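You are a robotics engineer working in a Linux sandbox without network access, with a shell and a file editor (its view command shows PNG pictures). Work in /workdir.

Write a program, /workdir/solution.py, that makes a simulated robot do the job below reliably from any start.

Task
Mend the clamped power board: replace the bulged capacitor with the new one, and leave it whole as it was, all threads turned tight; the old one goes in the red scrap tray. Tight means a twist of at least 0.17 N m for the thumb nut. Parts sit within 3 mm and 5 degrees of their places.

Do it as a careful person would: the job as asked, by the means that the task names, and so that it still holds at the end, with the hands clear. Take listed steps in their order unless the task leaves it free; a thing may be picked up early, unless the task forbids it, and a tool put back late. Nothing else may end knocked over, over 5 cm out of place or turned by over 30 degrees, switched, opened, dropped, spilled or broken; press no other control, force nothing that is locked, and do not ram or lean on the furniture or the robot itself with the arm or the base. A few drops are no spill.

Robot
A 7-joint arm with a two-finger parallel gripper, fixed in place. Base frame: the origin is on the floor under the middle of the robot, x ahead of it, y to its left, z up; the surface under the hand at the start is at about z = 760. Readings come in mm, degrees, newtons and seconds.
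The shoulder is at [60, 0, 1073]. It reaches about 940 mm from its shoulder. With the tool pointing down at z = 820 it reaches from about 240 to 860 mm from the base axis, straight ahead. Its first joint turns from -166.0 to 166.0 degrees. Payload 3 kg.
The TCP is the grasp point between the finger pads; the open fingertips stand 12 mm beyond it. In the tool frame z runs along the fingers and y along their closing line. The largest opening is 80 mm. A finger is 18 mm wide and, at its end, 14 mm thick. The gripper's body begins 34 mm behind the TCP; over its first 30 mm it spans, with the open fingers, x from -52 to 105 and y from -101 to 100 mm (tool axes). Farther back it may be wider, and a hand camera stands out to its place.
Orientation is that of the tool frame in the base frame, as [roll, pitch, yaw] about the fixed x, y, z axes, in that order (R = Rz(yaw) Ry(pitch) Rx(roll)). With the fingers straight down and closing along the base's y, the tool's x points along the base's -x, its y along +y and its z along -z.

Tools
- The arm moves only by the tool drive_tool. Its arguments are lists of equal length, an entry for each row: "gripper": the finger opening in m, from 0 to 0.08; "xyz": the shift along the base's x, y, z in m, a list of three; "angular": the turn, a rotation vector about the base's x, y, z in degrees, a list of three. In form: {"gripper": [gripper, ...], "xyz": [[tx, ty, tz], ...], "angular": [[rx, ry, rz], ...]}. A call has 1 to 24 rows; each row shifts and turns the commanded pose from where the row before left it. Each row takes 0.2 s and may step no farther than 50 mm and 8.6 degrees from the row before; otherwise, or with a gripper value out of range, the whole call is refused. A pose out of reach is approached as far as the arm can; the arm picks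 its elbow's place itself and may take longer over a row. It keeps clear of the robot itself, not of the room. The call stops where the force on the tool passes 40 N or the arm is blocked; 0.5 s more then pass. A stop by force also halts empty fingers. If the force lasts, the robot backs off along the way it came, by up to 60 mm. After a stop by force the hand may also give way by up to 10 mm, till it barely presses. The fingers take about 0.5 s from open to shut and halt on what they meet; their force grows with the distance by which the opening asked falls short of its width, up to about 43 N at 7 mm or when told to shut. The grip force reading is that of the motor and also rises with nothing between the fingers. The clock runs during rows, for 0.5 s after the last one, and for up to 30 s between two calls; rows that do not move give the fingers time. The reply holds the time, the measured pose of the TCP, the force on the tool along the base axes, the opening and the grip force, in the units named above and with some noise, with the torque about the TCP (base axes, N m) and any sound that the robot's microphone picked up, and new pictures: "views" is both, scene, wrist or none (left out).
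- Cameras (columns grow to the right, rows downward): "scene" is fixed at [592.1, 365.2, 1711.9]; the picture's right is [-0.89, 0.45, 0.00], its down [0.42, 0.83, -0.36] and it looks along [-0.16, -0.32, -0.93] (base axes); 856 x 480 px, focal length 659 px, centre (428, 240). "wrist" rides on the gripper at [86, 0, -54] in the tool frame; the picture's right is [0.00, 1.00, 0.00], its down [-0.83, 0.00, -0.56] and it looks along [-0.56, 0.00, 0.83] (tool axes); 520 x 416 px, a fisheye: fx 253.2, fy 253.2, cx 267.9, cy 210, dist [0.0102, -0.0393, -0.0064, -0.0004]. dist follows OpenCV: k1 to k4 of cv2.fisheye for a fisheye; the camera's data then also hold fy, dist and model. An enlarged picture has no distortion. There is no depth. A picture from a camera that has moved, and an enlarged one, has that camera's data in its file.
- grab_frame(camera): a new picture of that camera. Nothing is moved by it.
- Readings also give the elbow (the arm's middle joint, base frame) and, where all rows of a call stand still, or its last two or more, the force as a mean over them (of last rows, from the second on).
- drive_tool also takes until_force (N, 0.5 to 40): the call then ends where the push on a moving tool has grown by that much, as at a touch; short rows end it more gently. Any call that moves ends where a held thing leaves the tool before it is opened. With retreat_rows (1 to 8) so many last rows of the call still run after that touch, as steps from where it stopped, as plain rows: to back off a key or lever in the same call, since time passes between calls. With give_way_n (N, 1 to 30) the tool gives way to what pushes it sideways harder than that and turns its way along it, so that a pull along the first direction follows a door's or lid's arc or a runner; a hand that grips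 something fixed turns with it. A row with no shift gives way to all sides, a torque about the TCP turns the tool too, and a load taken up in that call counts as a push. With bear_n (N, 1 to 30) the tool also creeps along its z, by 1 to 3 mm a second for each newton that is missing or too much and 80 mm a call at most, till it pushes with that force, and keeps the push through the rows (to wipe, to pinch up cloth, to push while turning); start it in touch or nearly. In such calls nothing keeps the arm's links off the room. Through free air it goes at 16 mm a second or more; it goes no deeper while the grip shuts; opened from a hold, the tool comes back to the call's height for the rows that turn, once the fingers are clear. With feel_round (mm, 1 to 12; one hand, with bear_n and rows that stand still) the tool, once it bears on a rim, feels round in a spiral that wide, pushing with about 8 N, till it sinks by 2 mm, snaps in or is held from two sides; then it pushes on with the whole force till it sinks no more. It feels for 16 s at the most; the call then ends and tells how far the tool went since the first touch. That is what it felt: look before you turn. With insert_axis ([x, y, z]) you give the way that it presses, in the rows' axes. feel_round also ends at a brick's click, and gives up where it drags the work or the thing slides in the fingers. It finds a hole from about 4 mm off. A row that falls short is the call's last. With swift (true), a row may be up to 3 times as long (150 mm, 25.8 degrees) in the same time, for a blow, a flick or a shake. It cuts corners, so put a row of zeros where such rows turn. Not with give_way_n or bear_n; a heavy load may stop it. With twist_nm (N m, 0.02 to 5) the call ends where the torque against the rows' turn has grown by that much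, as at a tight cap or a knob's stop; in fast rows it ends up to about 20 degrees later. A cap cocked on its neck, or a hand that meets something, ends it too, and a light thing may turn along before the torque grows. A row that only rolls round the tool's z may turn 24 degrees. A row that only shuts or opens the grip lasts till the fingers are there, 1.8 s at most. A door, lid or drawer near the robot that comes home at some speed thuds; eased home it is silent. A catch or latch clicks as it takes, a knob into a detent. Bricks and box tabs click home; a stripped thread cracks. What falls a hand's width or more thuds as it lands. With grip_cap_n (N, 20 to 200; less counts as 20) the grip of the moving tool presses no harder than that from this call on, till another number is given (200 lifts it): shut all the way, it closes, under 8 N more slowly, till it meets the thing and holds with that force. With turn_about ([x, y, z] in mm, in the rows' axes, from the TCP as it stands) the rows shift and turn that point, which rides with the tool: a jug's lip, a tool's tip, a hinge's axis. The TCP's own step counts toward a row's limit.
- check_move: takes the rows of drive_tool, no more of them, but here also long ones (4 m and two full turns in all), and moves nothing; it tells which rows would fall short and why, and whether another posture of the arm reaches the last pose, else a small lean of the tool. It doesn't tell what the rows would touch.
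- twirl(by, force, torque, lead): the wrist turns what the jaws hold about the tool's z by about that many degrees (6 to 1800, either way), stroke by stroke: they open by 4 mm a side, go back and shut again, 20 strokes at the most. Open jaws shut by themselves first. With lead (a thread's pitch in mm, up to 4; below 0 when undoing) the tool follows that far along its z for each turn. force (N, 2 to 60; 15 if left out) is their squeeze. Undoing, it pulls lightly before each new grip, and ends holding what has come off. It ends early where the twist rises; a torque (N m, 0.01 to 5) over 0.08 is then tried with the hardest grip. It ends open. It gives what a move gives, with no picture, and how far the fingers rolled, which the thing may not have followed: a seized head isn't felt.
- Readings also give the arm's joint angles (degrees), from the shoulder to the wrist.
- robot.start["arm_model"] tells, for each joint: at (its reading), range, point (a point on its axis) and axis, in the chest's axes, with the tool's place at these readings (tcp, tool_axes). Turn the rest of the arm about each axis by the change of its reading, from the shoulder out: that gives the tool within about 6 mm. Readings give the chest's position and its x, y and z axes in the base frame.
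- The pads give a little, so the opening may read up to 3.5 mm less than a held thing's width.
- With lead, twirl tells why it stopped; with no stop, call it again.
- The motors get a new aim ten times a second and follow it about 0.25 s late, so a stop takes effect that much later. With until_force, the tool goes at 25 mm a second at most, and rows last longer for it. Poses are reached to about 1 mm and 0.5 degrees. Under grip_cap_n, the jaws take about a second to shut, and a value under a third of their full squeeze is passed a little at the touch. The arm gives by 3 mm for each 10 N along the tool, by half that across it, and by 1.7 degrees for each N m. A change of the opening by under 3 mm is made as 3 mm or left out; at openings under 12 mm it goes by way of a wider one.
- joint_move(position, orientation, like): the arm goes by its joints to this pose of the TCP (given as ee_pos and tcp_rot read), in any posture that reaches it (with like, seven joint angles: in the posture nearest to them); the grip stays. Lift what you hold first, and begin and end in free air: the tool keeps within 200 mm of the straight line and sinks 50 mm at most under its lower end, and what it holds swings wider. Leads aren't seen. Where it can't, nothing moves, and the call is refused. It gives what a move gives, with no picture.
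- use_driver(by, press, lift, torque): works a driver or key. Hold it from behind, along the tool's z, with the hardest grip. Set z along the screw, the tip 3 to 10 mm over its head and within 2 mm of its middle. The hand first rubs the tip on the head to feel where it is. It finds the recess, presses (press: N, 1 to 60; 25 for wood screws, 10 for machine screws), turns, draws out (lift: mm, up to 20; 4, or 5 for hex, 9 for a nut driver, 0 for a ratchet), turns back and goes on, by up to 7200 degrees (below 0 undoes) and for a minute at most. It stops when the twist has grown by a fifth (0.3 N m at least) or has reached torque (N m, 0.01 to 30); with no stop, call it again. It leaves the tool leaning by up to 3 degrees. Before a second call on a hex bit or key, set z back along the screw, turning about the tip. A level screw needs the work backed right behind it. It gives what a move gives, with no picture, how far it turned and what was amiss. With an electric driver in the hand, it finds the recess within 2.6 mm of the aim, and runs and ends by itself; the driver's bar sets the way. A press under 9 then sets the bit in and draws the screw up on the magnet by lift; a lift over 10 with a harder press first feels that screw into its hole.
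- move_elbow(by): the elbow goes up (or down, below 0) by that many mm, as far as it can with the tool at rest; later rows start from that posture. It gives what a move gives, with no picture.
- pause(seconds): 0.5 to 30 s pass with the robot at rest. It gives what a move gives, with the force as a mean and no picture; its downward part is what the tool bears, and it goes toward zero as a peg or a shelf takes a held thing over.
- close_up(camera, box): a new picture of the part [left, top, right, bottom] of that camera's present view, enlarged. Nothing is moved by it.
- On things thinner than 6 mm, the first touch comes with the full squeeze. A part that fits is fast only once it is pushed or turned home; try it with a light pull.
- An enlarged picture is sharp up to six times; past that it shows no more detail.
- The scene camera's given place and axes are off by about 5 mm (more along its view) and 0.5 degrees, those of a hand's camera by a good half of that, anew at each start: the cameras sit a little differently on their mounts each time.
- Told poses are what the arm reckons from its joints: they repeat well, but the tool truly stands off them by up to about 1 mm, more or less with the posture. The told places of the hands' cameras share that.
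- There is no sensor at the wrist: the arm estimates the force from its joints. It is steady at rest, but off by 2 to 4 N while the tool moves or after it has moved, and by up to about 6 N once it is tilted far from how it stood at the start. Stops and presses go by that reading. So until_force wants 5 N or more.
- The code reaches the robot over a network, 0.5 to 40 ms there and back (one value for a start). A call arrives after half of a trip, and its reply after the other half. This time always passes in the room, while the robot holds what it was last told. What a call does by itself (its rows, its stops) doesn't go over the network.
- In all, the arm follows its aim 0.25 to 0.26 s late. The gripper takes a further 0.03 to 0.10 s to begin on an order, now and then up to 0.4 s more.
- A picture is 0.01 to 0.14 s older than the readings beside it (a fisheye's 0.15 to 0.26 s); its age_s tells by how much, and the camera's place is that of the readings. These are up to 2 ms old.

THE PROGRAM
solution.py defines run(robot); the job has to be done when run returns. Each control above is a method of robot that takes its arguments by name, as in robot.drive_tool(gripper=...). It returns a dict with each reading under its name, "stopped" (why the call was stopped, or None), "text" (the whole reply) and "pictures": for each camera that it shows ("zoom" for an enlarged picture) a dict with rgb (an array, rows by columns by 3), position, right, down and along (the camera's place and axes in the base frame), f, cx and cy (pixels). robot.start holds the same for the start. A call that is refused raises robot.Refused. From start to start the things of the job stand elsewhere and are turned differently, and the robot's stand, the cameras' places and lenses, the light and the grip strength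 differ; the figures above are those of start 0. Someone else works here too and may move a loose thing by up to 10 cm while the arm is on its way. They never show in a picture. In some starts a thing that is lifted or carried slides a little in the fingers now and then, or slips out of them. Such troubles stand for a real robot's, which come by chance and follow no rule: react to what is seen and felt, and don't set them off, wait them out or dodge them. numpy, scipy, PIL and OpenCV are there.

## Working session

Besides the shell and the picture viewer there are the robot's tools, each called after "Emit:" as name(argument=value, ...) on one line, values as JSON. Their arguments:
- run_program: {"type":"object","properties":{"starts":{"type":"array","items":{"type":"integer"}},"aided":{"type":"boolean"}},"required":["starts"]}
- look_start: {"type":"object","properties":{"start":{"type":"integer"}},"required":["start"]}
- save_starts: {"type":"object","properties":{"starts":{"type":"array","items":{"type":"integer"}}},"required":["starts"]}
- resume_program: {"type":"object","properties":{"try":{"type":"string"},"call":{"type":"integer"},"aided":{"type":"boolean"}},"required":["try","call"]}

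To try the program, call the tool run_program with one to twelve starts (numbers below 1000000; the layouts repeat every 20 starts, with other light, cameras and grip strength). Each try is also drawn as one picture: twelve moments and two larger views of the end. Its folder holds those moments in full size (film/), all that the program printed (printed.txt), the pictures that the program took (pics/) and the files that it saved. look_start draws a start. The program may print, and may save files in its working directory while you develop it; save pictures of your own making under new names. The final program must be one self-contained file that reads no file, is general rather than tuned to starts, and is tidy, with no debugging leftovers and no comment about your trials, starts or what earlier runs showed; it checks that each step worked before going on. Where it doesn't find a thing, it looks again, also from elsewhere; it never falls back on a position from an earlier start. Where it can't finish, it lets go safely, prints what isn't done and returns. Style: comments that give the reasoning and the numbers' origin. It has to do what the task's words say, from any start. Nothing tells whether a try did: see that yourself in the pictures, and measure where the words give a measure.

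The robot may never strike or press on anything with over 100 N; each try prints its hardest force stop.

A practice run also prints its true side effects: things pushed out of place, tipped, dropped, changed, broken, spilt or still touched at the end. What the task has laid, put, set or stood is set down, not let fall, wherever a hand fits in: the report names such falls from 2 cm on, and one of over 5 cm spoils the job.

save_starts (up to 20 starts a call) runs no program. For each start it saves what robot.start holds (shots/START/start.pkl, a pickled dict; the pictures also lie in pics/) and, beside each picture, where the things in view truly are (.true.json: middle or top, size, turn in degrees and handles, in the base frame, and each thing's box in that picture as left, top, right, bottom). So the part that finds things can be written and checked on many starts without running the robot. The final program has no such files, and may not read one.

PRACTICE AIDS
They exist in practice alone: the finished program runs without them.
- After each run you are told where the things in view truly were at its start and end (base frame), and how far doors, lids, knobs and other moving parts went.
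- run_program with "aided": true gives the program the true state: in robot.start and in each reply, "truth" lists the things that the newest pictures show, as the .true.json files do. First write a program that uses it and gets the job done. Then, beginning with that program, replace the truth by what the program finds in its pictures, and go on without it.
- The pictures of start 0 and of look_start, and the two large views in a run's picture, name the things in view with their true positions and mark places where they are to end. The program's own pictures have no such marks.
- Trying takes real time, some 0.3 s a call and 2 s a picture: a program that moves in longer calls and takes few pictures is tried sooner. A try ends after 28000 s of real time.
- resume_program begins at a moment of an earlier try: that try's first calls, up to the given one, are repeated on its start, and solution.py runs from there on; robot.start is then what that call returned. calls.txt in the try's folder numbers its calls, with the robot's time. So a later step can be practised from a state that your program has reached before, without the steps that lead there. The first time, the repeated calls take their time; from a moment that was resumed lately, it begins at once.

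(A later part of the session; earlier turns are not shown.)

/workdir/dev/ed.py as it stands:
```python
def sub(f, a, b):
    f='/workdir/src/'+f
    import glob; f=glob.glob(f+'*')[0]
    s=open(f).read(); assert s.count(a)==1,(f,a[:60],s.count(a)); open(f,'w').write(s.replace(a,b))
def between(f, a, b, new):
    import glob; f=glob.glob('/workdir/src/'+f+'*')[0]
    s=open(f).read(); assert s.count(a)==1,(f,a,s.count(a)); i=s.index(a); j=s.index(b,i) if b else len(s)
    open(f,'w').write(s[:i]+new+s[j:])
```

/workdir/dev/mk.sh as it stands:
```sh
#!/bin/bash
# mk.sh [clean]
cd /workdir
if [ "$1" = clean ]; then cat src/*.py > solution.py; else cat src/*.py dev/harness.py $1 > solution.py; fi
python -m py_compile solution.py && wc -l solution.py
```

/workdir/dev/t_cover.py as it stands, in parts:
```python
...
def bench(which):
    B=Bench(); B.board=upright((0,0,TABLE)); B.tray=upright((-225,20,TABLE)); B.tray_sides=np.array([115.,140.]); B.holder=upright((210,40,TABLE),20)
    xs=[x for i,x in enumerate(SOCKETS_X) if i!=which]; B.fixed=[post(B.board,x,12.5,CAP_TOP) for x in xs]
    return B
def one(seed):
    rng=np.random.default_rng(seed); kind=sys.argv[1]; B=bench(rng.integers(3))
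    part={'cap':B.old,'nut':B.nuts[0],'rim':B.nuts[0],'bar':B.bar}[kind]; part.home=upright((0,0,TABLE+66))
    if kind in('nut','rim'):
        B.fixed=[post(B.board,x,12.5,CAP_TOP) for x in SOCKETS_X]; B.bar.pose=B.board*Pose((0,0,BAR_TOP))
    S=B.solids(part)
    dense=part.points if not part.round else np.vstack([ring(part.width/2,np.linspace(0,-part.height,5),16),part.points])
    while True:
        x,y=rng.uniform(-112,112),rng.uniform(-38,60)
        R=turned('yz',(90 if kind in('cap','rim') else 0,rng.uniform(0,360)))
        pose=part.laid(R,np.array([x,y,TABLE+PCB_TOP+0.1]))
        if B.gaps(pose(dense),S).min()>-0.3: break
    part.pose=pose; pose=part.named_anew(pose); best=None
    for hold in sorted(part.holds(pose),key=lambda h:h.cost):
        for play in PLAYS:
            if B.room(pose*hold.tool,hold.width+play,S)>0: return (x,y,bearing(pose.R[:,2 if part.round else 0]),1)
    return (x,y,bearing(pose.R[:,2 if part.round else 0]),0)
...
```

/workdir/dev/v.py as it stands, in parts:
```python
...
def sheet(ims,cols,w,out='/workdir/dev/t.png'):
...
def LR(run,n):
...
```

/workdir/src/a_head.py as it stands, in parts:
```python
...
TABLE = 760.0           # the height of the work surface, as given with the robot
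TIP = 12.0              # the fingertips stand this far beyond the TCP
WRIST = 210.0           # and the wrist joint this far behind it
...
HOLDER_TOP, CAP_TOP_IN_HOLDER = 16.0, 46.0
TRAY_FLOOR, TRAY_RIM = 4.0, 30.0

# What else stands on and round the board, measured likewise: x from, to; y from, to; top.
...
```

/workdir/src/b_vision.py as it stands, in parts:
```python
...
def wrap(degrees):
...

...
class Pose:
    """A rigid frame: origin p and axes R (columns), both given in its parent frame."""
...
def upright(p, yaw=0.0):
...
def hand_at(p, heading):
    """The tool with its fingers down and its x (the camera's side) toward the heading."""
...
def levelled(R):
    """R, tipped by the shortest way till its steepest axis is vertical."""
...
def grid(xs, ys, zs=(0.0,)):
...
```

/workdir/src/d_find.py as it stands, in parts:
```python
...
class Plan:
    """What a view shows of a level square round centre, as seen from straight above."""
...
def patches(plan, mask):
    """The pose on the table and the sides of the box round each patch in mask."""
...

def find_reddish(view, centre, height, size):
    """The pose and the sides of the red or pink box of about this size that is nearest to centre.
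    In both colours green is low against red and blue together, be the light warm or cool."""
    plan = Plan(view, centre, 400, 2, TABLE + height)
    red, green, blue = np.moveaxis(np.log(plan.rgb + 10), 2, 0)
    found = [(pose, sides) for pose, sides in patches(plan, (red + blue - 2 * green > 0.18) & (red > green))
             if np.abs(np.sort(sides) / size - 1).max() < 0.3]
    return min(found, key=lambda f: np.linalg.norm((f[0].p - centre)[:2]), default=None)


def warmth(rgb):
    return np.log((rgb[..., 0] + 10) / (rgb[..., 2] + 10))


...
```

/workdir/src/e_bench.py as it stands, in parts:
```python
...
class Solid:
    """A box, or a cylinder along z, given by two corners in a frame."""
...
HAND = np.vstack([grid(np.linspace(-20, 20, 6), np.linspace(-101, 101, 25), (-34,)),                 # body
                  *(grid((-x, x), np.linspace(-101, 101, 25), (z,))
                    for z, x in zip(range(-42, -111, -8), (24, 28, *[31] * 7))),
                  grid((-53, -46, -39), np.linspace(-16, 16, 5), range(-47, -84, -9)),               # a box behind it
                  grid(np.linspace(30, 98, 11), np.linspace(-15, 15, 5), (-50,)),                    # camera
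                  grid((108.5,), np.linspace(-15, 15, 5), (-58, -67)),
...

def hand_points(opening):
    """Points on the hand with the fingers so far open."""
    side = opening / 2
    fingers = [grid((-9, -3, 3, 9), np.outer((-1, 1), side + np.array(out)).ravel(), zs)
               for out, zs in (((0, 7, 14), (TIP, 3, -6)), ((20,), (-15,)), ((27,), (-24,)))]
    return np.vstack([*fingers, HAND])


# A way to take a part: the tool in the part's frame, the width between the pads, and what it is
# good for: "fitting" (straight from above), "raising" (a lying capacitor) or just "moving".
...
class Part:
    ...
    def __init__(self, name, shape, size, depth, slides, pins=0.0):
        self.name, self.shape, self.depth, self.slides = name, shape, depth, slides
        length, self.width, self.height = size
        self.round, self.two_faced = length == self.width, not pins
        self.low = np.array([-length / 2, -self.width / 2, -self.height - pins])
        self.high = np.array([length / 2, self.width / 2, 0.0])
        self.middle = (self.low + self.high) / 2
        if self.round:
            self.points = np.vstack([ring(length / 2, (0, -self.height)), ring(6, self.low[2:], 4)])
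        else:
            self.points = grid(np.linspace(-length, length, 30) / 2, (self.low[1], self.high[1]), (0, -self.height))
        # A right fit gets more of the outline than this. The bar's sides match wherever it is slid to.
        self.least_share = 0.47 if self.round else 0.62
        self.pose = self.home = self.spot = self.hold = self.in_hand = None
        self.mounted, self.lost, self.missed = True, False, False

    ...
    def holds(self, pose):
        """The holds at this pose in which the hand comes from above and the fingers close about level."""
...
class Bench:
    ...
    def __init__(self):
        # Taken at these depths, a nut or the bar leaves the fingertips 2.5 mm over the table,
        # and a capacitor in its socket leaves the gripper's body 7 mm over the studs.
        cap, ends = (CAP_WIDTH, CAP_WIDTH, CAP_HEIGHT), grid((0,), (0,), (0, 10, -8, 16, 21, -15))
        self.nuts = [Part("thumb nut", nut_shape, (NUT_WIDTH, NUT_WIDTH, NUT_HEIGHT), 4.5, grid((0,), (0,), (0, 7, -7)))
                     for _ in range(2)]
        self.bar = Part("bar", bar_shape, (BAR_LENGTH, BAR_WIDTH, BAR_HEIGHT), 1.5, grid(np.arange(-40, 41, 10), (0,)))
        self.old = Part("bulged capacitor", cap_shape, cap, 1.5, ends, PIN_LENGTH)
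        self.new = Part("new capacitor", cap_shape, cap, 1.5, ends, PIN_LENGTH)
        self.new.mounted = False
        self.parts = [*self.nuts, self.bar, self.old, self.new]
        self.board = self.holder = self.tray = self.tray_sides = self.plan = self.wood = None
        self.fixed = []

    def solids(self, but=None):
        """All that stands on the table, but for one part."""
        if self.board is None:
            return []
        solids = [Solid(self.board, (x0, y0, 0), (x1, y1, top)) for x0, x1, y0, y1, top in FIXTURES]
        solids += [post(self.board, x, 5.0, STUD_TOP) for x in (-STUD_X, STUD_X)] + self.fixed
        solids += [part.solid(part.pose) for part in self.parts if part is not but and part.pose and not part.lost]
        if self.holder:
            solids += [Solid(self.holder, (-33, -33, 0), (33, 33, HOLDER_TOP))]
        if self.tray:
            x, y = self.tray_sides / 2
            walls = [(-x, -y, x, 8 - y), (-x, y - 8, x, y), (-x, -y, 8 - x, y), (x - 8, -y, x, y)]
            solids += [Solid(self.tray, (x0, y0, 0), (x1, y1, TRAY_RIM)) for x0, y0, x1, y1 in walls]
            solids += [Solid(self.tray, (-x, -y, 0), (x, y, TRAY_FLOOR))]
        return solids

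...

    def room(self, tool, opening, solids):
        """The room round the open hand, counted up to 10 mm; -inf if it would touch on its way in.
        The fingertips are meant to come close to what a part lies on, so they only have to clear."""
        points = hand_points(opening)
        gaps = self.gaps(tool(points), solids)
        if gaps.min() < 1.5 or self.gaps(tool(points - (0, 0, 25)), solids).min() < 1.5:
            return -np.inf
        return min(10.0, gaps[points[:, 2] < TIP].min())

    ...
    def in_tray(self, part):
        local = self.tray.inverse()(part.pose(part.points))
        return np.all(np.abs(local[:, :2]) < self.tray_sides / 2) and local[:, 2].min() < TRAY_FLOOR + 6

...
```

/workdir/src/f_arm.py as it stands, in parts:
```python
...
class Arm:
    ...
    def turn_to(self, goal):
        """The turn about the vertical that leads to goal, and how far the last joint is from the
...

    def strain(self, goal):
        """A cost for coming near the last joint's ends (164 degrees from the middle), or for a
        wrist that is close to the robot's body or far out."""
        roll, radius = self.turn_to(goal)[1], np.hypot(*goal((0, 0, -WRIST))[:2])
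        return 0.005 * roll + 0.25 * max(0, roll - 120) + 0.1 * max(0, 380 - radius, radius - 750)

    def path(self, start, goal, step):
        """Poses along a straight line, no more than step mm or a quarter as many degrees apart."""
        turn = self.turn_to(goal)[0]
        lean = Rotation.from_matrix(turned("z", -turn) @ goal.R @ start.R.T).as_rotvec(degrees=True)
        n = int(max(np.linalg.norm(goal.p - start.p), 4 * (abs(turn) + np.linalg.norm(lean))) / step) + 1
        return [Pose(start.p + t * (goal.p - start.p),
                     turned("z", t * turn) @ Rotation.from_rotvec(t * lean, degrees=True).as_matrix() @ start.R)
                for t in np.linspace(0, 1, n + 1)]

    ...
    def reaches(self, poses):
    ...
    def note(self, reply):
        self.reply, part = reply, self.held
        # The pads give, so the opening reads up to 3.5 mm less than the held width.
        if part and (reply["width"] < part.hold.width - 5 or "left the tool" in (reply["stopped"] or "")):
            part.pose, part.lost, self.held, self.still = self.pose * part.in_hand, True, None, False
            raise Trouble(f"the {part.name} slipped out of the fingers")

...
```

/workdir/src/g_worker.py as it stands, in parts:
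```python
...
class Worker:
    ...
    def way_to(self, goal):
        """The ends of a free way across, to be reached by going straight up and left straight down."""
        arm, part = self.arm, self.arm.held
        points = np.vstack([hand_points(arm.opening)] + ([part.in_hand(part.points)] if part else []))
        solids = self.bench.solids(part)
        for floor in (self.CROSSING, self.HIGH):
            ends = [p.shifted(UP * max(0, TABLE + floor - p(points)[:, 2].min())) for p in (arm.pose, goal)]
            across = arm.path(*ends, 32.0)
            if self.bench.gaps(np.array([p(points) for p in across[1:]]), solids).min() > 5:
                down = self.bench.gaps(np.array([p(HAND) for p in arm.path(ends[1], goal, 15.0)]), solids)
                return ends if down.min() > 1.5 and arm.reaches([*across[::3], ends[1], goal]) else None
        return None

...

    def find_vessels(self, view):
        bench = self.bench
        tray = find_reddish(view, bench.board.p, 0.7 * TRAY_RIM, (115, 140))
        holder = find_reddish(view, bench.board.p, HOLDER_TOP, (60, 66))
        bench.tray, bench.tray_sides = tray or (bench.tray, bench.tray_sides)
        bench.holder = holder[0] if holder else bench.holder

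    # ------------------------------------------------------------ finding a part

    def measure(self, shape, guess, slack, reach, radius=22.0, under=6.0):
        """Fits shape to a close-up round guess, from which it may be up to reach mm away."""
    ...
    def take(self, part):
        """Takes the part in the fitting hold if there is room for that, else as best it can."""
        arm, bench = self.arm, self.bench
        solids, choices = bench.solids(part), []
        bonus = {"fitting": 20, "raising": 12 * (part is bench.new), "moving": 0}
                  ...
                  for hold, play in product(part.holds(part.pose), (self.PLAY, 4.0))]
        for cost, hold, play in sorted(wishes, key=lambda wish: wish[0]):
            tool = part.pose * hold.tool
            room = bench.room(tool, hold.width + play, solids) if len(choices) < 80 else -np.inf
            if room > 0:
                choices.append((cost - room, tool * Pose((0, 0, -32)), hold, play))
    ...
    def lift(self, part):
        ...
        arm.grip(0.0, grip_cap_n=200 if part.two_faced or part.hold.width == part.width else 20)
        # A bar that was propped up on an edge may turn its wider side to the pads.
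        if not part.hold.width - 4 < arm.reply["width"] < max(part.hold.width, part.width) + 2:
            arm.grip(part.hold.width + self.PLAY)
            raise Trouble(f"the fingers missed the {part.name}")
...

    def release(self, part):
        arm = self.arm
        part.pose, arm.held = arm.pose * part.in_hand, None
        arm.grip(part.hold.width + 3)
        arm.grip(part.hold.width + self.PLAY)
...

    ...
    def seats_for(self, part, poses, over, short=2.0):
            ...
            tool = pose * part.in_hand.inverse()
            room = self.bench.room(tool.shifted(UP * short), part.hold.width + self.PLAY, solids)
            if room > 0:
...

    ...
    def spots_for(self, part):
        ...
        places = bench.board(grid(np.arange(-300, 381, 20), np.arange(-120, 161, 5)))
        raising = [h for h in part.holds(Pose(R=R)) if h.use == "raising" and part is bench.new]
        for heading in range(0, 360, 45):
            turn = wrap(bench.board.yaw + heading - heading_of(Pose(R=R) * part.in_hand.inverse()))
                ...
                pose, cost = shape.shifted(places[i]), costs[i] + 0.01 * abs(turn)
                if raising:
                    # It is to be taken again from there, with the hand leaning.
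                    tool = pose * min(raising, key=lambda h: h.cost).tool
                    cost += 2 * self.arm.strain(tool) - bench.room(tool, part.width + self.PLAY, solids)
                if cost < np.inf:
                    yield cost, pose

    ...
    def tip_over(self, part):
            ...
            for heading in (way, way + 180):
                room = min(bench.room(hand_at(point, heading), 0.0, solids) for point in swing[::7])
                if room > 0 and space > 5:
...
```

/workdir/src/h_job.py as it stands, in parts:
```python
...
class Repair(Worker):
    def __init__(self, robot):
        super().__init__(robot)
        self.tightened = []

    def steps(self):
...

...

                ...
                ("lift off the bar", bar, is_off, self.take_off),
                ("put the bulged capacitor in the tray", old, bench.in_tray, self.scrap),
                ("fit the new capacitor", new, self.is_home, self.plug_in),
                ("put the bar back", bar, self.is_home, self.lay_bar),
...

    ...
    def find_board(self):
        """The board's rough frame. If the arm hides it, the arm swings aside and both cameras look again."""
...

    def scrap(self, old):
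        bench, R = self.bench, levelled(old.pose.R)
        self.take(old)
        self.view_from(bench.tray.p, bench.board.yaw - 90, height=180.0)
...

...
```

View /workdir/dev/t.png

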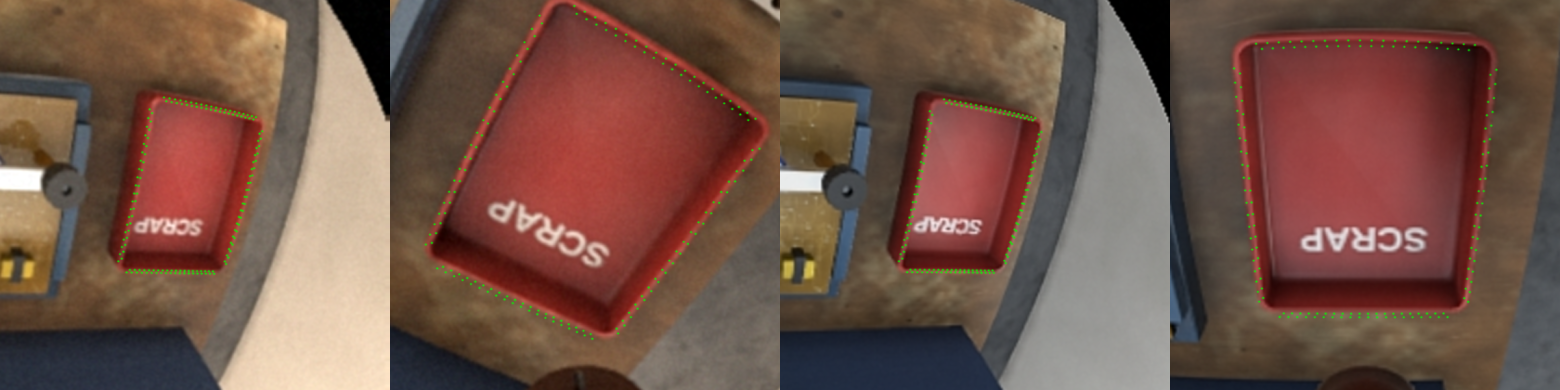

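```bash
cd /workdir && python - <<'E'
exec(open('dev/ed.py').read())
sub('a_','''TRAY_FLOOR, TRAY_RIM = 4.0, 30.0
''','''TRAY_FLOOR, TRAY_RIM, TRAY_SIDES, HOLDER_SIDES = 4.0, 30.0, (110.0, 140.0), (60.0, 60.0)
''')
between('d_','def find_reddish(','def warmth(','''def find_reddish(view, centre, height, size):
    """The pose of the red or pink box of this size that is nearest to centre, with x along its shorter
    side. In both colours green is low against red and blue together, be the light warm or cool."""
    plan = Plan(view, centre, 400, 2, TABLE + height)
    red, green, blue = np.moveaxis(np.log(plan.rgb + 10), 2, 0)
    # Seen at a slant, its walls make it look wider by up to a third.
    found = [pose * upright((0, 0, 0), 90 * (sides[0] > sides[1]))
             for pose, sides in patches(plan, (red + blue - 2 * green > 0.18) & (red > green))
             if np.abs(np.sort(sides) / size - 1.08).max() < 0.3]
    return min(found, key=lambda pose: np.linalg.norm((pose.p - centre)[:2]), default=None)


''')
between('g_','    def find_vessels(','    # ----','''    def find_vessels(self, view):
        bench = self.bench
        tray = find_reddish(view, bench.board.p, 0.7 * TRAY_RIM, TRAY_SIDES)
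        if tray and bench.tray:
            # It is first seen from close by, where its sides can't be mixed up.
            tray = upright(tray.p, bench.tray.yaw + wrap(4 * (tray.yaw - bench.tray.yaw)) / 4)
        bench.tray = tray or bench.tray
        bench.holder = find_reddish(view, bench.board.p, HOLDER_TOP, HOLDER_SIDES) or bench.holder

''')
sub('e_','self.board = self.holder = self.tray = self.tray_sides = self.plan','self.board = self.holder = self.tray = self.plan')
between('e_','        if self.holder:','        return solids','''        # The holder and the tray, whose walls are 3 mm thick, are placed to about 3 mm.
        if self.holder:
            x, y = np.divide(HOLDER_SIDES, 2) + 3
            solids += [Solid(self.holder, (-x, -y, 0), (x, y, HOLDER_TOP))]
        if self.tray:
            x, y = np.divide(TRAY_SIDES, 2) + 3
            walls = [(-x, -y, x, 9 - y), (-x, y - 9, x, y), (-x, -y, 9 - x, y), (x - 9, -y, x, y)]
            solids += [Solid(self.tray, (x0, y0, 0), (x1, y1, TRAY_RIM)) for x0, y0, x1, y1 in walls]
            solids += [Solid(self.tray, (-x, -y, 0), (x, y, TRAY_FLOOR))]
''')
sub('e_','np.abs(local[:, :2]) < self.tray_sides / 2)','2 * np.abs(local[:, :2]) < np.add(TRAY_SIDES, 4))')
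between('e_','def hand_points(','# A way to take','''def hand_points(width, play=0.0):
    """Points on the hand, and on the way that its fingers go as they shut to width from play mm wider."""
    side = (width + play) / 2
    fingers = [grid((-9, -3, 3, 9), np.outer((-1, 1), side + np.array(out)).ravel(), zs)
               for out, zs in (((-play / 2, 0, 7, 14), (TIP, 3, -6)), ((20,), (-15,)), ((27,), (-24,)))]
    return np.vstack([*fingers, HAND])


''')
sub('e_','''    def room(self, tool, opening, solids):''','''    def room(self, tool, width, play, solids):''')
sub('e_','''        points = hand_points(opening)
''','''        points = hand_points(width, play)
''')
sub('e_','self.mounted, self.lost, self.missed = True, False, False','self.mounted, self.lost, self.missed, self.fell = True, False, False, False')
sub('f_','''            part.pose, part.lost, self.held, self.still = self.pose * part.in_hand, True, None, False
''','''            part.pose, part.lost, part.fell = self.pose * part.in_hand, True, True
            self.held, self.still = None, False
''')
between('f_','    def strain(','    def path(','''    def strain(self, goal):
        """A cost for coming near the last joint's ends (164 degrees from the middle), or for a
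        wrist that is close to the robot's body or far out. The arm is stretched at about 805 mm."""
        roll, radius = self.turn_to(goal)[1], np.hypot(*(goal((0, 0, -WRIST)) - self.shoulder)[:2])
        return (0.005 * roll + 0.25 * max(0, roll - 120)
                + 0.1 * max(0, 330 - radius, radius - 690) + 0.5 * max(0, radius - 805))

''')
sub('g_','''                return ends if down.min() > 1.5 and arm.reaches([*across[::3], ends[1], goal]) else None
''','''                # At most goals the hand is to go on a little.
                stops = [*across[::3], ends[1], goal, goal * Pose((0, 0, 35))]
                return ends if down.min() > 1.5 and arm.reaches(stops) else None
''')
sub('g_','''        for cost, hold, play in sorted(wishes, key=lambda wish: wish[0]):
''','''        for cost, hold, play in sorted(wishes, key=lambda wish: wish[0] + arm.strain(part.pose * wish[1].tool)):
''')
sub('g_','bench.room(tool, hold.width + play, solids)','bench.room(tool, hold.width, play, solids)')
sub('g_','part.hold.width + self.PLAY, solids)','part.hold.width, self.PLAY, solids)')
sub('g_','bench.room(tool, part.width + self.PLAY, solids)','bench.room(tool, part.width, self.PLAY, solids)')
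sub('g_','hand_at(point, heading), 0.0, solids)','hand_at(point, heading), 0.0, 0.0, solids)')
sub('g_','''        # A bar that was propped up on an edge may turn its wider side to the pads.
        if not part.hold.width - 4 < arm.reply["width"] < max(part.hold.width, part.width) + 2:
''','''        # A bar that was propped up on an edge may turn its wider side to the pads. Any more than
        # that, and something else is caught with it.
        if not part.hold.width - 4 < arm.reply["width"] < max(part.hold.width, part.width) + 0.5:
''')
sub('g_','''        part.pose, arm.held = arm.pose * part.in_hand, None
''','''        part.pose, part.fell, arm.held = arm.pose * part.in_hand, False, None
''')
sub('h_','''        self.tightened = []
''','''        self.tightened, self.scrappings = [], 0
''')
sub('h_','''old, bench.in_tray, self.scrap),
''','''old, self.is_scrapped, self.scrap),
''')
sub('h_','''    def scrap(self, old):
        bench, R = self.bench, levelled(old.pose.R)
''','''    def is_scrapped(self, old):
        """It is to be set down in the tray. If it fell in, a few tries are made to do that properly."""
        return self.bench.in_tray(old) and (not old.fell or self.scrappings > 4)

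    def scrap(self, old):
        bench, R = self.bench, levelled(old.pose.R)
        self.scrappings += 1
''')
E
sed -i 's/ B.tray_sides=np.array(\[115.,140.\]);//; s/hold.width+play,S/hold.width,play,S/' dev/t_cover.py; grep -n "tray_sides" src/*.py dev/t_rec.py; grep -h "grip<lift" runs/04[07]*/log.txt runs/050*/log.txt runs/03[4-7]*/log.txt | grep -o " w [0-9.]*" | sort | uniq -c | awk '{printf "%s:%s ",$3,$1}'; python dev/t_cover.py cap '(4.0,)' | head -1;
```

```text
11.7:2 11.8:18 11.9:28 12.0:16 12.1:1 12.2:37 12.4:2 13.7:2 14.0:2 16.9:4 21.4:3 21.6:7 21.7:1 21.8:1 21.9:1 22.0:3 22.1:2 22.4:7 22.5:4 22.8:10 22.9:19 23.0:17 23.1:39 23.2:16 23.3:2 23.5:5 23.6:8 23.9:1 24.0:3 24.1:39 24.2:25 24.3:3 24.4:1 26.5:1 40.6:1 40.9:1 7.6:1 cap share 0.9333333333333333 t 70
```

```bash
cd /workdir && grep "grip<lift.* w 1[346]\.[0-9]" runs/04[07]*/log.txt runs/050*/log.txt runs/03[4-7]*/log.txt | cut -c1-150; grep -n ">> \|TROUBLE\|INJECT" runs/037_start20/log.txt | sed -n '/the bar slipped/,$p' | cut -c1-150 | head -12
```

```text
runs/036_start10/log.txt:264 t851 grip<lift<take<take_off (24.6 -23.0 45.0|-178.9 r0.1 p1.5) F [-0.4, 2.3, 0.4] w 13.7 34.8 q7 68.9  
runs/036_start10/log.txt:265 t852 grip<lift<take<take_off (24.6 -23.0 45.0|-178.9 r0.1 p1.5) F [-0.5, 2.3, 0.4] w 16.9 0.0 q7 68.9  
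runs/036_start10/log.txt:282 t877 grip<lift<take<take_off (24.4 -23.1 44.9|-179.1 r0.1 p0.8) F [-0.6, 2.3, 0.6] w 13.7 35.2 q7 68.0  
runs/036_start10/log.txt:283 t878 grip<lift<take<take_off (24.4 -23.1 44.9|-179.1 r0.1 p0.8) F [-0.6, 2.2, 0.2] w 16.9 0.0 q7 68.0  
runs/036_start10/log.txt:298 t900 grip<lift<take<take_off (24.4 -23.0 44.3|-178.7 r0.2 p1.4) F [-0.3, 1.0, 0.3] w 14.0 35.0 q7 68.4  
runs/036_start10/log.txt:299 t900 grip<lift<take<take_off (24.4 -23.0 44.3|-178.7 r0.2 p1.4) F [-0.3, 1.2, 0.4] w 16.9 0.0 q7 68.4  
runs/036_start10/log.txt:315 t924 grip<lift<take<take_off (24.6 -22.3 44.4|-178.6 r0.1 p0.8) F [-0.4, 1.4, 0.2] w 14.0 35.3 q7 67.2  
runs/036_start10/log.txt:316 t925 grip<lift<take<take_off (24.5 -22.3 44.4|-178.6 r0.1 p0.8) F [-0.5, 1.4, 0.2] w 16.9 0.0 q7 67.2  
364:!!! TROUBLE the bar slipped out of the fingers
376:    >> recognise bar at (82.8 -34.8 38.0|-0.0 r0.0 p0.0) -> None cpu 16.5
392:    >> recognise bar at (106.2 -77.6 8.0|-179.9 r0.0 p0.0) -> (109.2 -79.0 8.1|-179.6 r-0.1 p0.1) cpu 12.7
393:    >> find bar (109.2 -79.0 8.2|0.4 r0.1 p-0.1) mid [109.21 -78.96   4.24] cpu 38.0
394:    >> tip_over False cpu 0.0
411:    >> take bar moving w13.0 tool [37.89  0.    7.44] [ 23.49  -0.   178.46] cpu 3.2
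423:    >> park bar(100.1 -95.0 8.6|-0.0 r-0.1 p0.1) cpu 1.3
429:    >> find bar (100.9 -93.8 8.3|0.3 r-0.1 p-0.1) mid [100.9  -93.86   4.32] cpu 0.4
430:    >> tip_over False cpu 0.0
447:    >> take bar moving w13.0 tool [27.89  0.    7.44] [ 23.49  -0.   178.46] cpu 3.4
459:    >> park bar(100.8 -95.3 7.9|0.3 r-0.2 p-0.1) cpu 1.5
465:    >> find bar (101.3 -94.2 8.4|0.2 r-0.2 p-0.2) mid [101.36 -94.21   4.39] cpu 0.3
```

```bash
cd /workdir && python - <<'E'
exec(open('dev/ed.py').read())
sub('g_','''        # A bar that was propped up on an edge may turn its wider side to the pads. Any more than
        # that, and something else is caught with it.
        if not part.hold.width - 4 < arm.reply["width"] < max(part.hold.width, part.width) + 0.5:
''','''        # A bar that was propped up may turn its diagonal to the pads. If the part reads any
        # wider, something else is caught with it.
        widest = part.hold.width + 0.5 if part.round else np.hypot(part.width, part.height)
        if not part.hold.width - 4 < arm.reply["width"] < widest:
''')
between('g_','        raising = [h for h in part.holds','        for heading in range(0, 360, 45):','''        # If this hold is only good for moving it, there has to be room for a better one next time.
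        wanted = ("fitting", "raising") if part is bench.new else ("fitting",)
        better = [hold for hold in part.holds(Pose(R=R)) if hold.use in wanted and part.hold.use != "fitting"]
        better = sorted(better, key=lambda hold: hold.cost)[:4]
''')
between('g_','                if raising:','                if cost < np.inf:','''                cost += min((2 * self.arm.strain(pose * hold.tool) - bench.room(pose * hold.tool, hold.width, self.PLAY, solids)
                             for hold in better), default=0)
''')
E
sed -n '/def spots_for/,/def set_down/p' src/g_worker.py; dev/mk.sh dev/x_drop.py
```

```text
    def spots_for(self, part):
        """Poses on the bare table where the part could lie as it lay before, each with a cost."""
        bench, R = self.bench, levelled(part.pose.R)
        free, solids = bench.free_space(part), bench.solids(part)
        places = bench.board(grid(np.arange(-300, 381, 20), np.arange(-120, 161, 5)))
        # If this hold is only good for moving it, there has to be room for a better one next time.
        wanted = ("fitting", "raising") if part is bench.new else ("fitting",)
        better = [hold for hold in part.holds(Pose(R=R)) if hold.use in wanted and part.hold.use != "fitting"]
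        better = sorted(better, key=lambda hold: hold.cost)[:4]
        for heading in range(0, 360, 45):
            turn = wrap(bench.board.yaw + heading - heading_of(Pose(R=R) * part.in_hand.inverse()))
            shape = part.laid(turned("z", turn) @ R, np.zeros(3))
            space = free(places[:, None] + shape(part.points)).min(axis=1)
            costs = 0.02 * np.linalg.norm(places - part.pose(part.middle), axis=1) - 0.3 * np.minimum(space, 36)
            ranking = costs + 0.1 * np.maximum(0, 380 - np.hypot(*places.T[:2]))
            for i in [i for i in np.argsort(ranking) if space[i] > 15][:120:4]:
                pose, cost = shape.shifted(places[i]), costs[i] + 0.01 * abs(turn)
                cost += min((2 * self.arm.strain(pose * hold.tool) - bench.room(pose * hold.tool, hold.width, self.PLAY, solids)
                             for hold in better), default=0)
                if cost < np.inf:
                    yield cost, pose

    def set_down(self, part, poses):
1767 solution.py
```

Emit:
run_program(starts=[20,42,43,44,45,46,47,48], aided=true)

```text
start 20: the program ran to its end; ended at 1701 s after 644 calls; force stops 0; side effects: none; picture: runs/051_start20/film.png
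truly, at the start (base frame, mm): hold-down bar middle [552.0, 99.0, 830.0], turned -45.0 degrees; new capacitor middle [749.0, 28.0, 785.0], turned -72.0 degrees; thumb nut middle [485.0, 165.0, 841.0], turned -45.0 degrees; thumb nut middle [618.0, 33.0, 841.0], turned -45.0 degrees; bulged capacitor middle [552.0, 99.0, 806.0], turned -45.0 degrees; scrap top [407.0, 272.0, 764.0], turned -45.0 degrees; small drawer marked SALVAGE middle [573.0, 434.0, 967.0], slid to 0.0 (shut 0.0, open 110.0); small drawer marked FEET middle [652.0, 355.0, 967.0], slid to 0.0 (shut 0.0, open 110.0); red scrap tray middle [407.0, 272.0, 775.0], turned -45.0 degrees; small parts cabinet middle [647.0, 350.0, 884.0], turned 135.0 degrees; small drawer marked RESISTORS middle [731.0, 276.0, 967.0], slid to 0.0 (shut 0.0, open 110.0)
truly, at the end (base frame, mm): hold-down bar middle [552.0, 98.0, 830.0], turned -45.0 degrees; new capacitor middle [552.0, 99.0, 806.0], turned -45.0 degrees; thumb nut middle [485.0, 165.0, 841.0], turned 110.0 degrees; thumb nut middle [618.0, 33.0, 841.0], turned -22.0 degrees; bulged capacitor middle [408.0, 280.0, 776.0], turned 122.0 degrees; scrap top [406.0, 274.0, 764.0], turned -46.0 degrees; small drawer marked SALVAGE middle [573.0, 434.0, 967.0], slid to 0.0 (shut 0.0, open 110.0); red scrap tray middle [406.0, 274.0, 775.0], turned -46.0 degrees; small drawer marked FEET middle [652.0, 355.0, 967.0], slid to 0.0 (shut 0.0, open 110.0); small parts cabinet middle [647.0, 350.0, 884.0], turned 135.0 degrees; small drawer marked RESISTORS middle [731.0, 276.0, 967.0], slid to 0.0 (shut 0.0, open 110.0)
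truly, parts that move: small drawer marked SALVAGE slides from 0 (shut) to 110 (open) mm: 0 at the start, 0 to 0 on the way, 0 at the end; small drawer marked FEET slides from 0 (shut) to 110 (open) mm: 0 at the start, 0 to 0 on the way, 0 at the end; small drawer marked RESISTORS slides from 0 (shut) to 110 (open) mm: 0 at the start, 0 to 0 on the way, 0 at the end
Trying again: the bar slipped out of the fingers.
Trying again: the bulged capacitor slipped out of the fingers.
Trying again: the bar slipped out of the fingers.
Trying again: the thumb nut slipped out of the fingers.
The board is mended.

start 42: the program ran to its end; ended at 39 s after 35 calls; force stops 0; side effects: none; picture: runs/051_start42/film.png
truly, at the start (base frame, mm): hold-down bar middle [587.0, 205.0, 830.0], turned -45.0 degrees; new capacitor middle [781.0, 34.0, 785.0], turned -30.0 degrees; thumb nut middle [520.0, 272.0, 841.0], turned -45.0 degrees; thumb nut middle [653.0, 139.0, 841.0], turned -45.0 degrees; bulged capacitor middle [587.0, 205.0, 806.0], turned -45.0 degrees; scrap top [442.0, 378.0, 764.0], turned -45.0 degrees; red scrap tray middle [442.0, 378.0, 775.0], turned -45.0 degrees; small parts cabinet middle [682.0, 456.0, 884.0], turned 135.0 degrees
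truly, at the end (base frame, mm): hold-down bar middle [587.0, 205.0, 830.0], turned -45.0 degrees; new capacitor middle [781.0, 34.0, 785.0], turned -30.0 degrees; thumb nut middle [520.0, 272.0, 841.0], turned -45.0 degrees; thumb nut middle [653.0, 139.0, 841.0], turned -45.0 degrees; bulged capacitor middle [587.0, 205.0, 806.0], turned -45.0 degrees; scrap top [442.0, 378.0, 764.0], turned -45.0 degrees; small parts cabinet middle [682.0, 456.0, 884.0], turned 135.0 degrees; red scrap tray middle [442.0, 378.0, 775.0], turned -45.0 degrees; capacitor holder middle [781.0, 34.0, 768.0], turned -30.0 degrees
Stopped: the board isn't to be seen. Not done: take off the first nut; take off the second nut; lift off the bar; put the bulged capacitor in the tray; fit the new capacitor; put the bar back; tighten the first nut; tighten the second nut; see that the bulged capacitor is still in the tray.

start 43: the program ran to its end; ended at 1192 s after 433 calls; force stops 0; side effects: none; picture: runs/051_start43/film.png
truly, at the start (base frame, mm): hold-down bar middle [481.0, 311.0, 830.0], turned -45.0 degrees; new capacitor middle [668.0, 221.0, 785.0], turned -57.0 degrees; thumb nut middle [414.0, 378.0, 841.0], turned -45.0 degrees; thumb nut middle [547.0, 245.0, 841.0], turned -45.0 degrees; bulged capacitor middle [481.0, 311.0, 806.0], turned -45.0 degrees; scrap top [336.0, 484.0, 764.0], turned -45.0 degrees
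truly, at the end (base frame, mm): hold-down bar middle [481.0, 311.0, 830.0], turned -45.0 degrees; new capacitor middle [481.0, 311.0, 806.0], turned -45.0 degrees; thumb nut middle [414.0, 378.0, 841.0], turned 112.0 degrees; thumb nut middle [547.0, 245.0, 841.0], turned -144.0 degrees; bulged capacitor middle [326.0, 472.0, 776.0], turned -45.0 degrees; scrap top [336.0, 484.0, 764.0], turned -45.0 degrees; red scrap tray middle [336.0, 484.0, 775.0], turned -45.0 degrees; small parts cabinet middle [576.0, 562.0, 884.0], turned 135.0 degrees
The board is mended.

start 44: the program ran to its end; ended at 1374 s after 493 calls; force stops 0; side effects: none; picture: runs/051_start44/film.png
truly, at the start (base frame, mm): hold-down bar middle [410.0, -170.0, 830.0], turned -90.0 degrees; new capacitor middle [428.0, -414.0, 785.0], turned -68.0 degrees; thumb nut middle [410.0, -76.0, 841.0], turned -90.0 degrees; thumb nut middle [410.0, -264.0, 841.0], turned -90.0 degrees; bulged capacitor middle [410.0, -170.0, 806.0], turned -90.0 degrees; scrap top [430.0, 55.0, 764.0], turned -90.0 degrees; small parts cabinet middle [655.0, -60.0, 884.0], turned 90.0 degrees; red scrap tray middle [430.0, 55.0, 775.0], turned -90.0 degrees
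truly, at the end (base frame, mm): hold-down bar middle [410.0, -170.0, 830.0], turned -90.0 degrees; new capacitor middle [410.0, -170.0, 806.0], turned -90.0 degrees; thumb nut middle [410.0, -76.0, 841.0], turned -108.0 degrees; thumb nut middle [410.0, -264.0, 841.0], turned -67.0 degrees; bulged capacitor middle [408.0, 57.0, 776.0], turned -90.0 degrees; scrap top [430.0, 55.0, 764.0], turned -90.0 degrees; red scrap tray middle [430.0, 55.0, 775.0], turned -90.0 degrees; small parts cabinet middle [655.0, -60.0, 884.0], turned 90.0 degrees
Trying again: the bar slipped out of the fingers.
Trying again: the bar isn't where it was a moment ago.
The board is mended.

start 45: the program ran to its end; ended at 845 s after 264 calls; force stops 0; side effects: rc worn was dropped, not set down; picture: runs/051_start45/film.png
truly, at the start (base frame, mm): hold-down bar middle [481.0, 240.0, 830.0], turned -45.0 degrees; new capacitor middle [631.0, 102.0, 785.0], turned -50.0 degrees; thumb nut middle [414.0, 307.0, 841.0], turned -45.0 degrees; thumb nut middle [547.0, 174.0, 841.0], turned -45.0 degrees; bulged capacitor middle [481.0, 240.0, 806.0], turned -45.0 degrees; scrap top [336.0, 414.0, 764.0], turned -45.0 degrees; small drawer marked SALVAGE middle [502.0, 576.0, 967.0], slid to 0.0 (shut 0.0, open 110.0); small drawer marked CELLS middle [502.0, 576.0, 911.0], slid to 0.0 (shut 0.0, open 110.0); small drawer marked FEET middle [581.0, 497.0, 967.0], slid to 0.0 (shut 0.0, open 110.0); red scrap tray middle [336.0, 414.0, 775.0], turned -45.0 degrees; small drawer marked LENSES middle [581.0, 497.0, 911.0], slid to 0.0 (shut 0.0, open 110.0); small drawer marked DUDS middle [502.0, 576.0, 855.0], slid to 0.0 (shut 0.0, open 110.0); small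 parts cabinet middle [576.0, 491.0, 884.0], turned 135.0 degrees; small drawer marked SPACERS middle [581.0, 497.0, 855.0], slid to 0.0 (shut 0.0, open 110.0); small drawer marked CAPS 35V middle [502.0, 576.0, 799.0], slid to 0.0 (shut 0.0, open 110.0); small drawer marked RESISTORS middle [661.0, 417.0, 967.0], slid to 0.0 (shut 0.0, open 110.0)
truly, at the end (base frame, mm): hold-down bar middle [301.0, 287.0, 764.0], turned -45.0 degrees; new capacitor middle [631.0, 102.0, 785.0], turned -50.0 degrees; thumb nut middle [414.0, 173.0, 767.0], turned 132.0 degrees; thumb nut middle [548.0, 55.0, 767.0], turned -91.0 degrees; bulged capacitor middle [355.0, 329.0, 772.0], turned -11.0 degrees; scrap top [336.0, 414.0, 764.0], turned -45.0 degrees; red scrap tray middle [336.0, 414.0, 775.0], turned -45.0 degrees; small drawer marked FEET middle [581.0, 497.0, 967.0], slid to 0.0 (shut 0.0, open 110.0); small drawer marked SALVAGE middle [502.0, 576.0, 967.0], slid to 0.0 (shut 0.0, open 110.0); small drawer marked LENSES middle [581.0, 497.0, 911.0], slid to 0.0 (shut 0.0, open 110.0); small drawer marked CELLS middle [502.0, 576.0, 911.0], slid to 0.0 (shut 0.0, open 110.0); small parts cabinet middle [576.0, 491.0, 884.0], turned 135.0 degrees; small drawer marked RESISTORS middle [661.0, 417.0, 967.0], slid to 0.0 (shut 0.0, open 110.0); small drawer marked SPACERS middle [581.0, 497.0, 855.0], slid to 0.0 (shut 0.0, open 110.0); small drawer marked DUDS middle [502.0, 576.0, 855.0], slid to 0.0 (shut 0.0, open 110.0); small drawer marked CLIPS middle [581.0, 497.0, 799.0], slid to 0.0 (shut 0.0, open 110.0)
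truly, parts that move: small drawer marked SALVAGE slides from 0 (shut) to 110 (open) mm: 0 at the start, 0 to 0 on the way, 0 at the end; small drawer marked CELLS slides from 0 (shut) to 110 (open) mm: 0 at the start, 0 to 0 on the way, 0 at the end; small drawer marked FEET slides from 0 (shut) to 110 (open) mm: 0 at the start, 0 to 0 on the way, 0 at the end; small drawer marked LENSES slides from 0 (shut) to 110 (open) mm: 0 at the start, 0 to 0 on the way, 0 at the end; small drawer marked DUDS slides from 0 (shut) to 110 (open) mm: 0 at the start, 0 to 0 on the way, 0 at the end; small drawer marked SPACERS slides from 0 (shut) to 110 (open) mm: 0 at the start, 0 to 0 on the way, 0 at the end; small drawer marked CAPS 35V slides from 0 (shut) to 110 (open) mm: 0 at the start, 0 to 0 on the way, 0 at the end; small drawer marked RESISTORS slides from 0 (shut) to 110 (open) mm: 0 at the start, 0 to 0 on the way, 0 at the end
Trying again: the bulged capacitor slipped out of the fingers.
Trying again: there is no room for the fingers at the bulged capacitor.
Trying again: there is no room for the fingers at the bulged capacitor.
Trying again: there is no room for the fingers at the bulged capacitor.
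Trying again: there is no room for the fingers at the bulged capacitor.
Trying again: there is no room for the fingers at the bulged capacitor.
Stopped: there is no room for the fingers at the bulged capacitor. Not done: put the bulged capacitor in the tray; fit the new capacitor; put the bar back; tighten the first nut; tighten the second nut; see that the bulged capacitor is still in the tray.

start 46: the program ran to its end; ended at 1382 s after 500 calls; force stops 0; side effects: none; picture: runs/051_start46/film.png
truly, at the start (base frame, mm): hold-down bar middle [410.0, 240.0, 830.0], turned -45.0 degrees; new capacitor middle [559.0, 41.0, 785.0], turned -41.0 degrees; thumb nut middle [344.0, 307.0, 841.0], turned -45.0 degrees; thumb nut middle [477.0, 174.0, 841.0], turned -45.0 degrees; bulged capacitor middle [410.0, 240.0, 806.0], turned -45.0 degrees; scrap top [265.0, 414.0, 764.0], turned -45.0 degrees; small drawer marked RESISTORS middle [590.0, 417.0, 967.0], slid to 0.0 (shut 0.0, open 110.0); capacitor holder middle [559.0, 41.0, 768.0], turned -41.0 degrees; small parts cabinet middle [506.0, 491.0, 884.0], turned 135.0 degrees
truly, at the end (base frame, mm): hold-down bar middle [410.0, 241.0, 830.0], turned -45.0 degrees; new capacitor middle [410.0, 240.0, 806.0], turned -45.0 degrees; thumb nut middle [344.0, 307.0, 841.0], turned 95.0 degrees; thumb nut middle [477.0, 174.0, 841.0], turned -159.0 degrees; bulged capacitor middle [251.0, 398.0, 776.0], turned -45.0 degrees; scrap top [266.0, 415.0, 764.0], turned -45.0 degrees; red scrap tray middle [266.0, 415.0, 775.0], turned -45.0 degrees; small parts cabinet middle [506.0, 491.0, 884.0], turned 135.0 degrees; small drawer marked RESISTORS middle [590.0, 417.0, 967.0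], slid to 0.0 (shut 0.0, open 110.0)
truly, parts that move: small drawer marked RESISTORS slides from 0 (shut) to 110 (open) mm: 0 at the start, 0 to 0 on the way, 0 at the end
Trying again: the thumb nut slipped out of the fingers.
Trying again: the thumb nut slipped out of the fingers.
Trying again: the bar isn't where it was a moment ago.
Trying again: the bar slipped out of the fingers.
The board is mended.

start 47: the program ran to its end; ended at 1545 s after 686 calls; force stops 0; side effects: none; picture: runs/051_start47/film.png
truly, at the start (base frame, mm): hold-down bar middle [516.0, 276.0, 830.0], turned -45.0 degrees; new capacitor middle [686.0, 142.0, 785.0], turned -38.0 degrees; thumb nut middle [450.0, 342.0, 841.0], turned -45.0 degrees; thumb nut middle [583.0, 209.0, 841.0], turned -45.0 degrees; bulged capacitor middle [516.0, 276.0, 806.0], turned -45.0 degrees; scrap top [371.0, 449.0, 764.0], turned -45.0 degrees; capacitor holder middle [686.0, 142.0, 768.0], turned -38.0 degrees
truly, at the end (base frame, mm): hold-down bar middle [582.0, 60.0, 764.0], turned -45.0 degrees; new capacitor middle [449.0, 211.0, 772.0], turned -90.0 degrees; thumb nut middle [351.0, 309.0, 767.0], turned 90.0 degrees; thumb nut middle [630.0, 159.0, 767.0], turned -49.0 degrees; bulged capacitor middle [357.0, 432.0, 776.0], turned -45.0 degrees; scrap top [371.0, 449.0, 764.0], turned -45.0 degrees; red scrap tray middle [371.0, 449.0, 775.0], turned -45.0 degrees; small drawer marked RESISTORS middle [696.0, 453.0, 967.0], slid to 0.0 (shut 0.0, open 110.0); capacitor holder middle [686.0, 142.0, 768.0], turned -38.0 degrees; small parts cabinet middle [612.0, 527.0, 884.0], turned 135.0 degrees
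truly, parts that move: small drawer marked RESISTORS slides from 0 (shut) to 110 (open) mm: 0 at the start, 0 to 0 on the way, 0 at the end
Trying again: the thumb nut slipped out of the fingers.
Trying again: the bar slipped out of the fingers.
Trying again: the bar isn't where it was a moment ago.
Trying again: the new capacitor slipped out of the fingers.
Trying again: a pose was out of reach.
While standing clear: a pose was out of reach.
Trying again: the hand can't get there.
While standing clear: a pose was out of reach.
Trying again: the hand can't get there.
While standing clear: a pose was out of reach.
Trying again: the hand can't get there.
While standing clear: a pose was out of reach.
Trying again: the hand can't get there.
While standing clear: a pose was out of reach.
Trying again: the hand can't get there.
While standing clear: a pose was out of reach.
Stopped: the hand can't get there. Not done: fit the new capacitor; put the bar back; tighten the first nut; tighten the second nut; see that the bulged capacitor is still in the tray.

start 48: the program ran to its end; ended at 5727 s after 2028 calls; force stops 0; side effects: none; picture: runs/051_start48/film.png
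truly, at the start (base frame, mm): hold-down bar middle [510.0, -170.0, 830.0], turned -90.0 degrees; new capacitor middle [438.0, -371.0, 785.0], turned -83.0 degrees; thumb nut middle [510.0, -76.0, 841.0], turned -90.0 degrees; thumb nut middle [510.0, -264.0, 841.0], turned -90.0 degrees; bulged capacitor middle [510.0, -170.0, 806.0], turned -90.0 degrees; scrap top [530.0, 55.0, 764.0], turned -90.0 degrees; capacitor holder middle [438.0, -371.0, 768.0], turned -83.0 degrees
truly, at the end (base frame, mm): hold-down bar middle [510.0, -170.0, 830.0], turned -90.0 degrees; new capacitor middle [438.0, -371.0, 785.0], turned -83.0 degrees; thumb nut middle [510.0, -76.0, 841.0], turned -90.0 degrees; thumb nut middle [510.0, -264.0, 847.0], turned -139.0 degrees; bulged capacitor middle [510.0, -170.0, 806.0], turned -90.0 degrees; scrap top [530.0, 55.0, 764.0], turned -90.0 degrees; red scrap tray middle [530.0, 55.0, 775.0], turned -90.0 degrees; small parts cabinet middle [755.0, -60.0, 884.0], turned 90.0 degrees; capacitor holder middle [438.0, -371.0, 768.0], turned -83.0 degrees
Trying again: the thumb nut slipped out of the fingers.
Trying again: the thumb nut isn't to be found.
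Trying again: the thumb nut isn't to be found.
Trying again: the thumb nut isn't to be found.
Trying again: the thumb nut isn't to be found.
Trying again: the thumb nut isn't to be found.
Stopped: the thumb nut isn't to be found. Not done: take off the first nut; take off the second nut; lift off the bar; put the bulged capacitor in the tray; fit the new capacitor; put the bar back; tighten the first nut; tighten the second nut; see that the bulged capacitor is still in the tray.
```

```bash
cd /workdir && cut -c1-150 runs/051_start42/log.txt | grep -v steady | head -24; python - <<'E'
exec(open('dev/v.py').read())
ims=[]
for f in sorted(glob.glob('runs/051_start42/v*.pkl'))[:4]+sorted(glob.glob('runs/050_start42/v*.pkl'))[:1]:
    v=LR(f,0) if False else None
    r=f.split('/')[1]; n=int(f[-8:-4]); v=LR(r,n)
    for c,h,cell in (((400,0),600,5),((587,205),40,2)):
        s,b=find_board(v,c,h,cell,np.arange(0,360,4) if h>100 else -45+np.arange(-10,10.1)); print(r,n,h,round(s,3),b.p,round(b.yaw))
    ims.append(v.data['rgb'][:,:,::-1])
sheet(ims,3,520)
E
```

```text
1 t1 shift<find_board<survey (385.6 212.8 1090.2|180.0 r-0.0 p-0.0) F [-0.7, 1.3, -1.7] w 80.1 0.0 q7 33.2 E+0 g0  
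      TRUTH hold-down bar(587 205 830|-45 t0)
      TRUTH new capacitor(781 34 785|-30 t0)
      TRUTH thumb nut(520 272 841|-45 t0)
      TRUTH thumb nut(653 139 841|-45 t0)
      TRUTH bulged capacit(587 205 806|-45 t0)
      TRUTH red scrap tray(442 378 775|-45 t0)
2 t4 unwind<find_board<survey (569.4 178.4 1089.6|-134.2 r-0.3 p-0.1) F [-1.2, 0.8, -1.1] w 80.1 0.1 q7 -26.6 E-0 g0  
      TRUTH capacitor hold(781 34 768|-30 t0)
4 grab_frame look<find_board<survey
5 t7 unwind<find_board<survey (569.1 178.6 1090.0|-134.3 r-0.2 p-0.0) F [-1.1, 1.1, -0.6] w 80.1 0.1 q7 -26.5 E-0 g0  
7 grab_frame look<find_board<survey
8 t11 unwind<find_board<survey (288.9 -344.9 1109.9|129.9 r-0.0 p0.2) F [-0.3, 1.3, -0.5] w 80.1 0.0 q7 -6.7 E+3 g0  
10 grab_frame look<find_board<survey
11 grab_frame find_board<survey
12 t17 unwind<find_board<survey (569.4 178.9 1089.8|-134.2 r-0.1 p-0.1) F [-1.2, 0.1, -0.2] w 80.1 0.1 q7 -26.7 E+2 g0  
14 grab_frame look<find_board<survey
15 t20 unwind<find_board<survey (289.5 345.0 1110.3|-130.3 r-0.0 p0.0) F [-1.1, 0.8, -0.6] w 80.1 0.2 q7 6.0 E+5 g0  
17 grab_frame look<find_board<survey
18 grab_frame find_board<survey
19 t25 unwind<find_board<survey (568.8 183.7 1090.8|-134.0 r-0.1 p0.1) F [-0.2, 0.1, -2.6] w 80.1 0.1 q7 -26.1 E-0 g0  
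21 grab_frame look<find_board<survey
22 t28 unwind<find_board<survey (569.3 178.6 1090.1|-134.1 r-0.1 p0.1) F [-0.8, -0.3, -1.4] w 80.1 0.1 q7 -26.6 E-0 g0  
24 grab_frame look<find_board<survey
051_start42 4 600 0.649 [590. 205. 760.] -44
051_start42 4 40 0.695 [589. 203. 760.] -45
051_start42 7 600 0.675 [590. 205. 760.] -44
051_start42 7 40 0.716 [589. 203. 760.] -45
051_start42 10 600 0.464 [510.  35. 760.] 16
051_start42 10 40 0.0 [407.  25. 760.] -55
051_start42 11 600 0.863 [590. 200. 760.] -44
051_start42 11 40 0.878 [593. 199. 760.] -45
050_start42 4 600 0.666 [590. 205. 760.] -44
050_start42 4 40 0.709 [585. 207. 760.] -46
```

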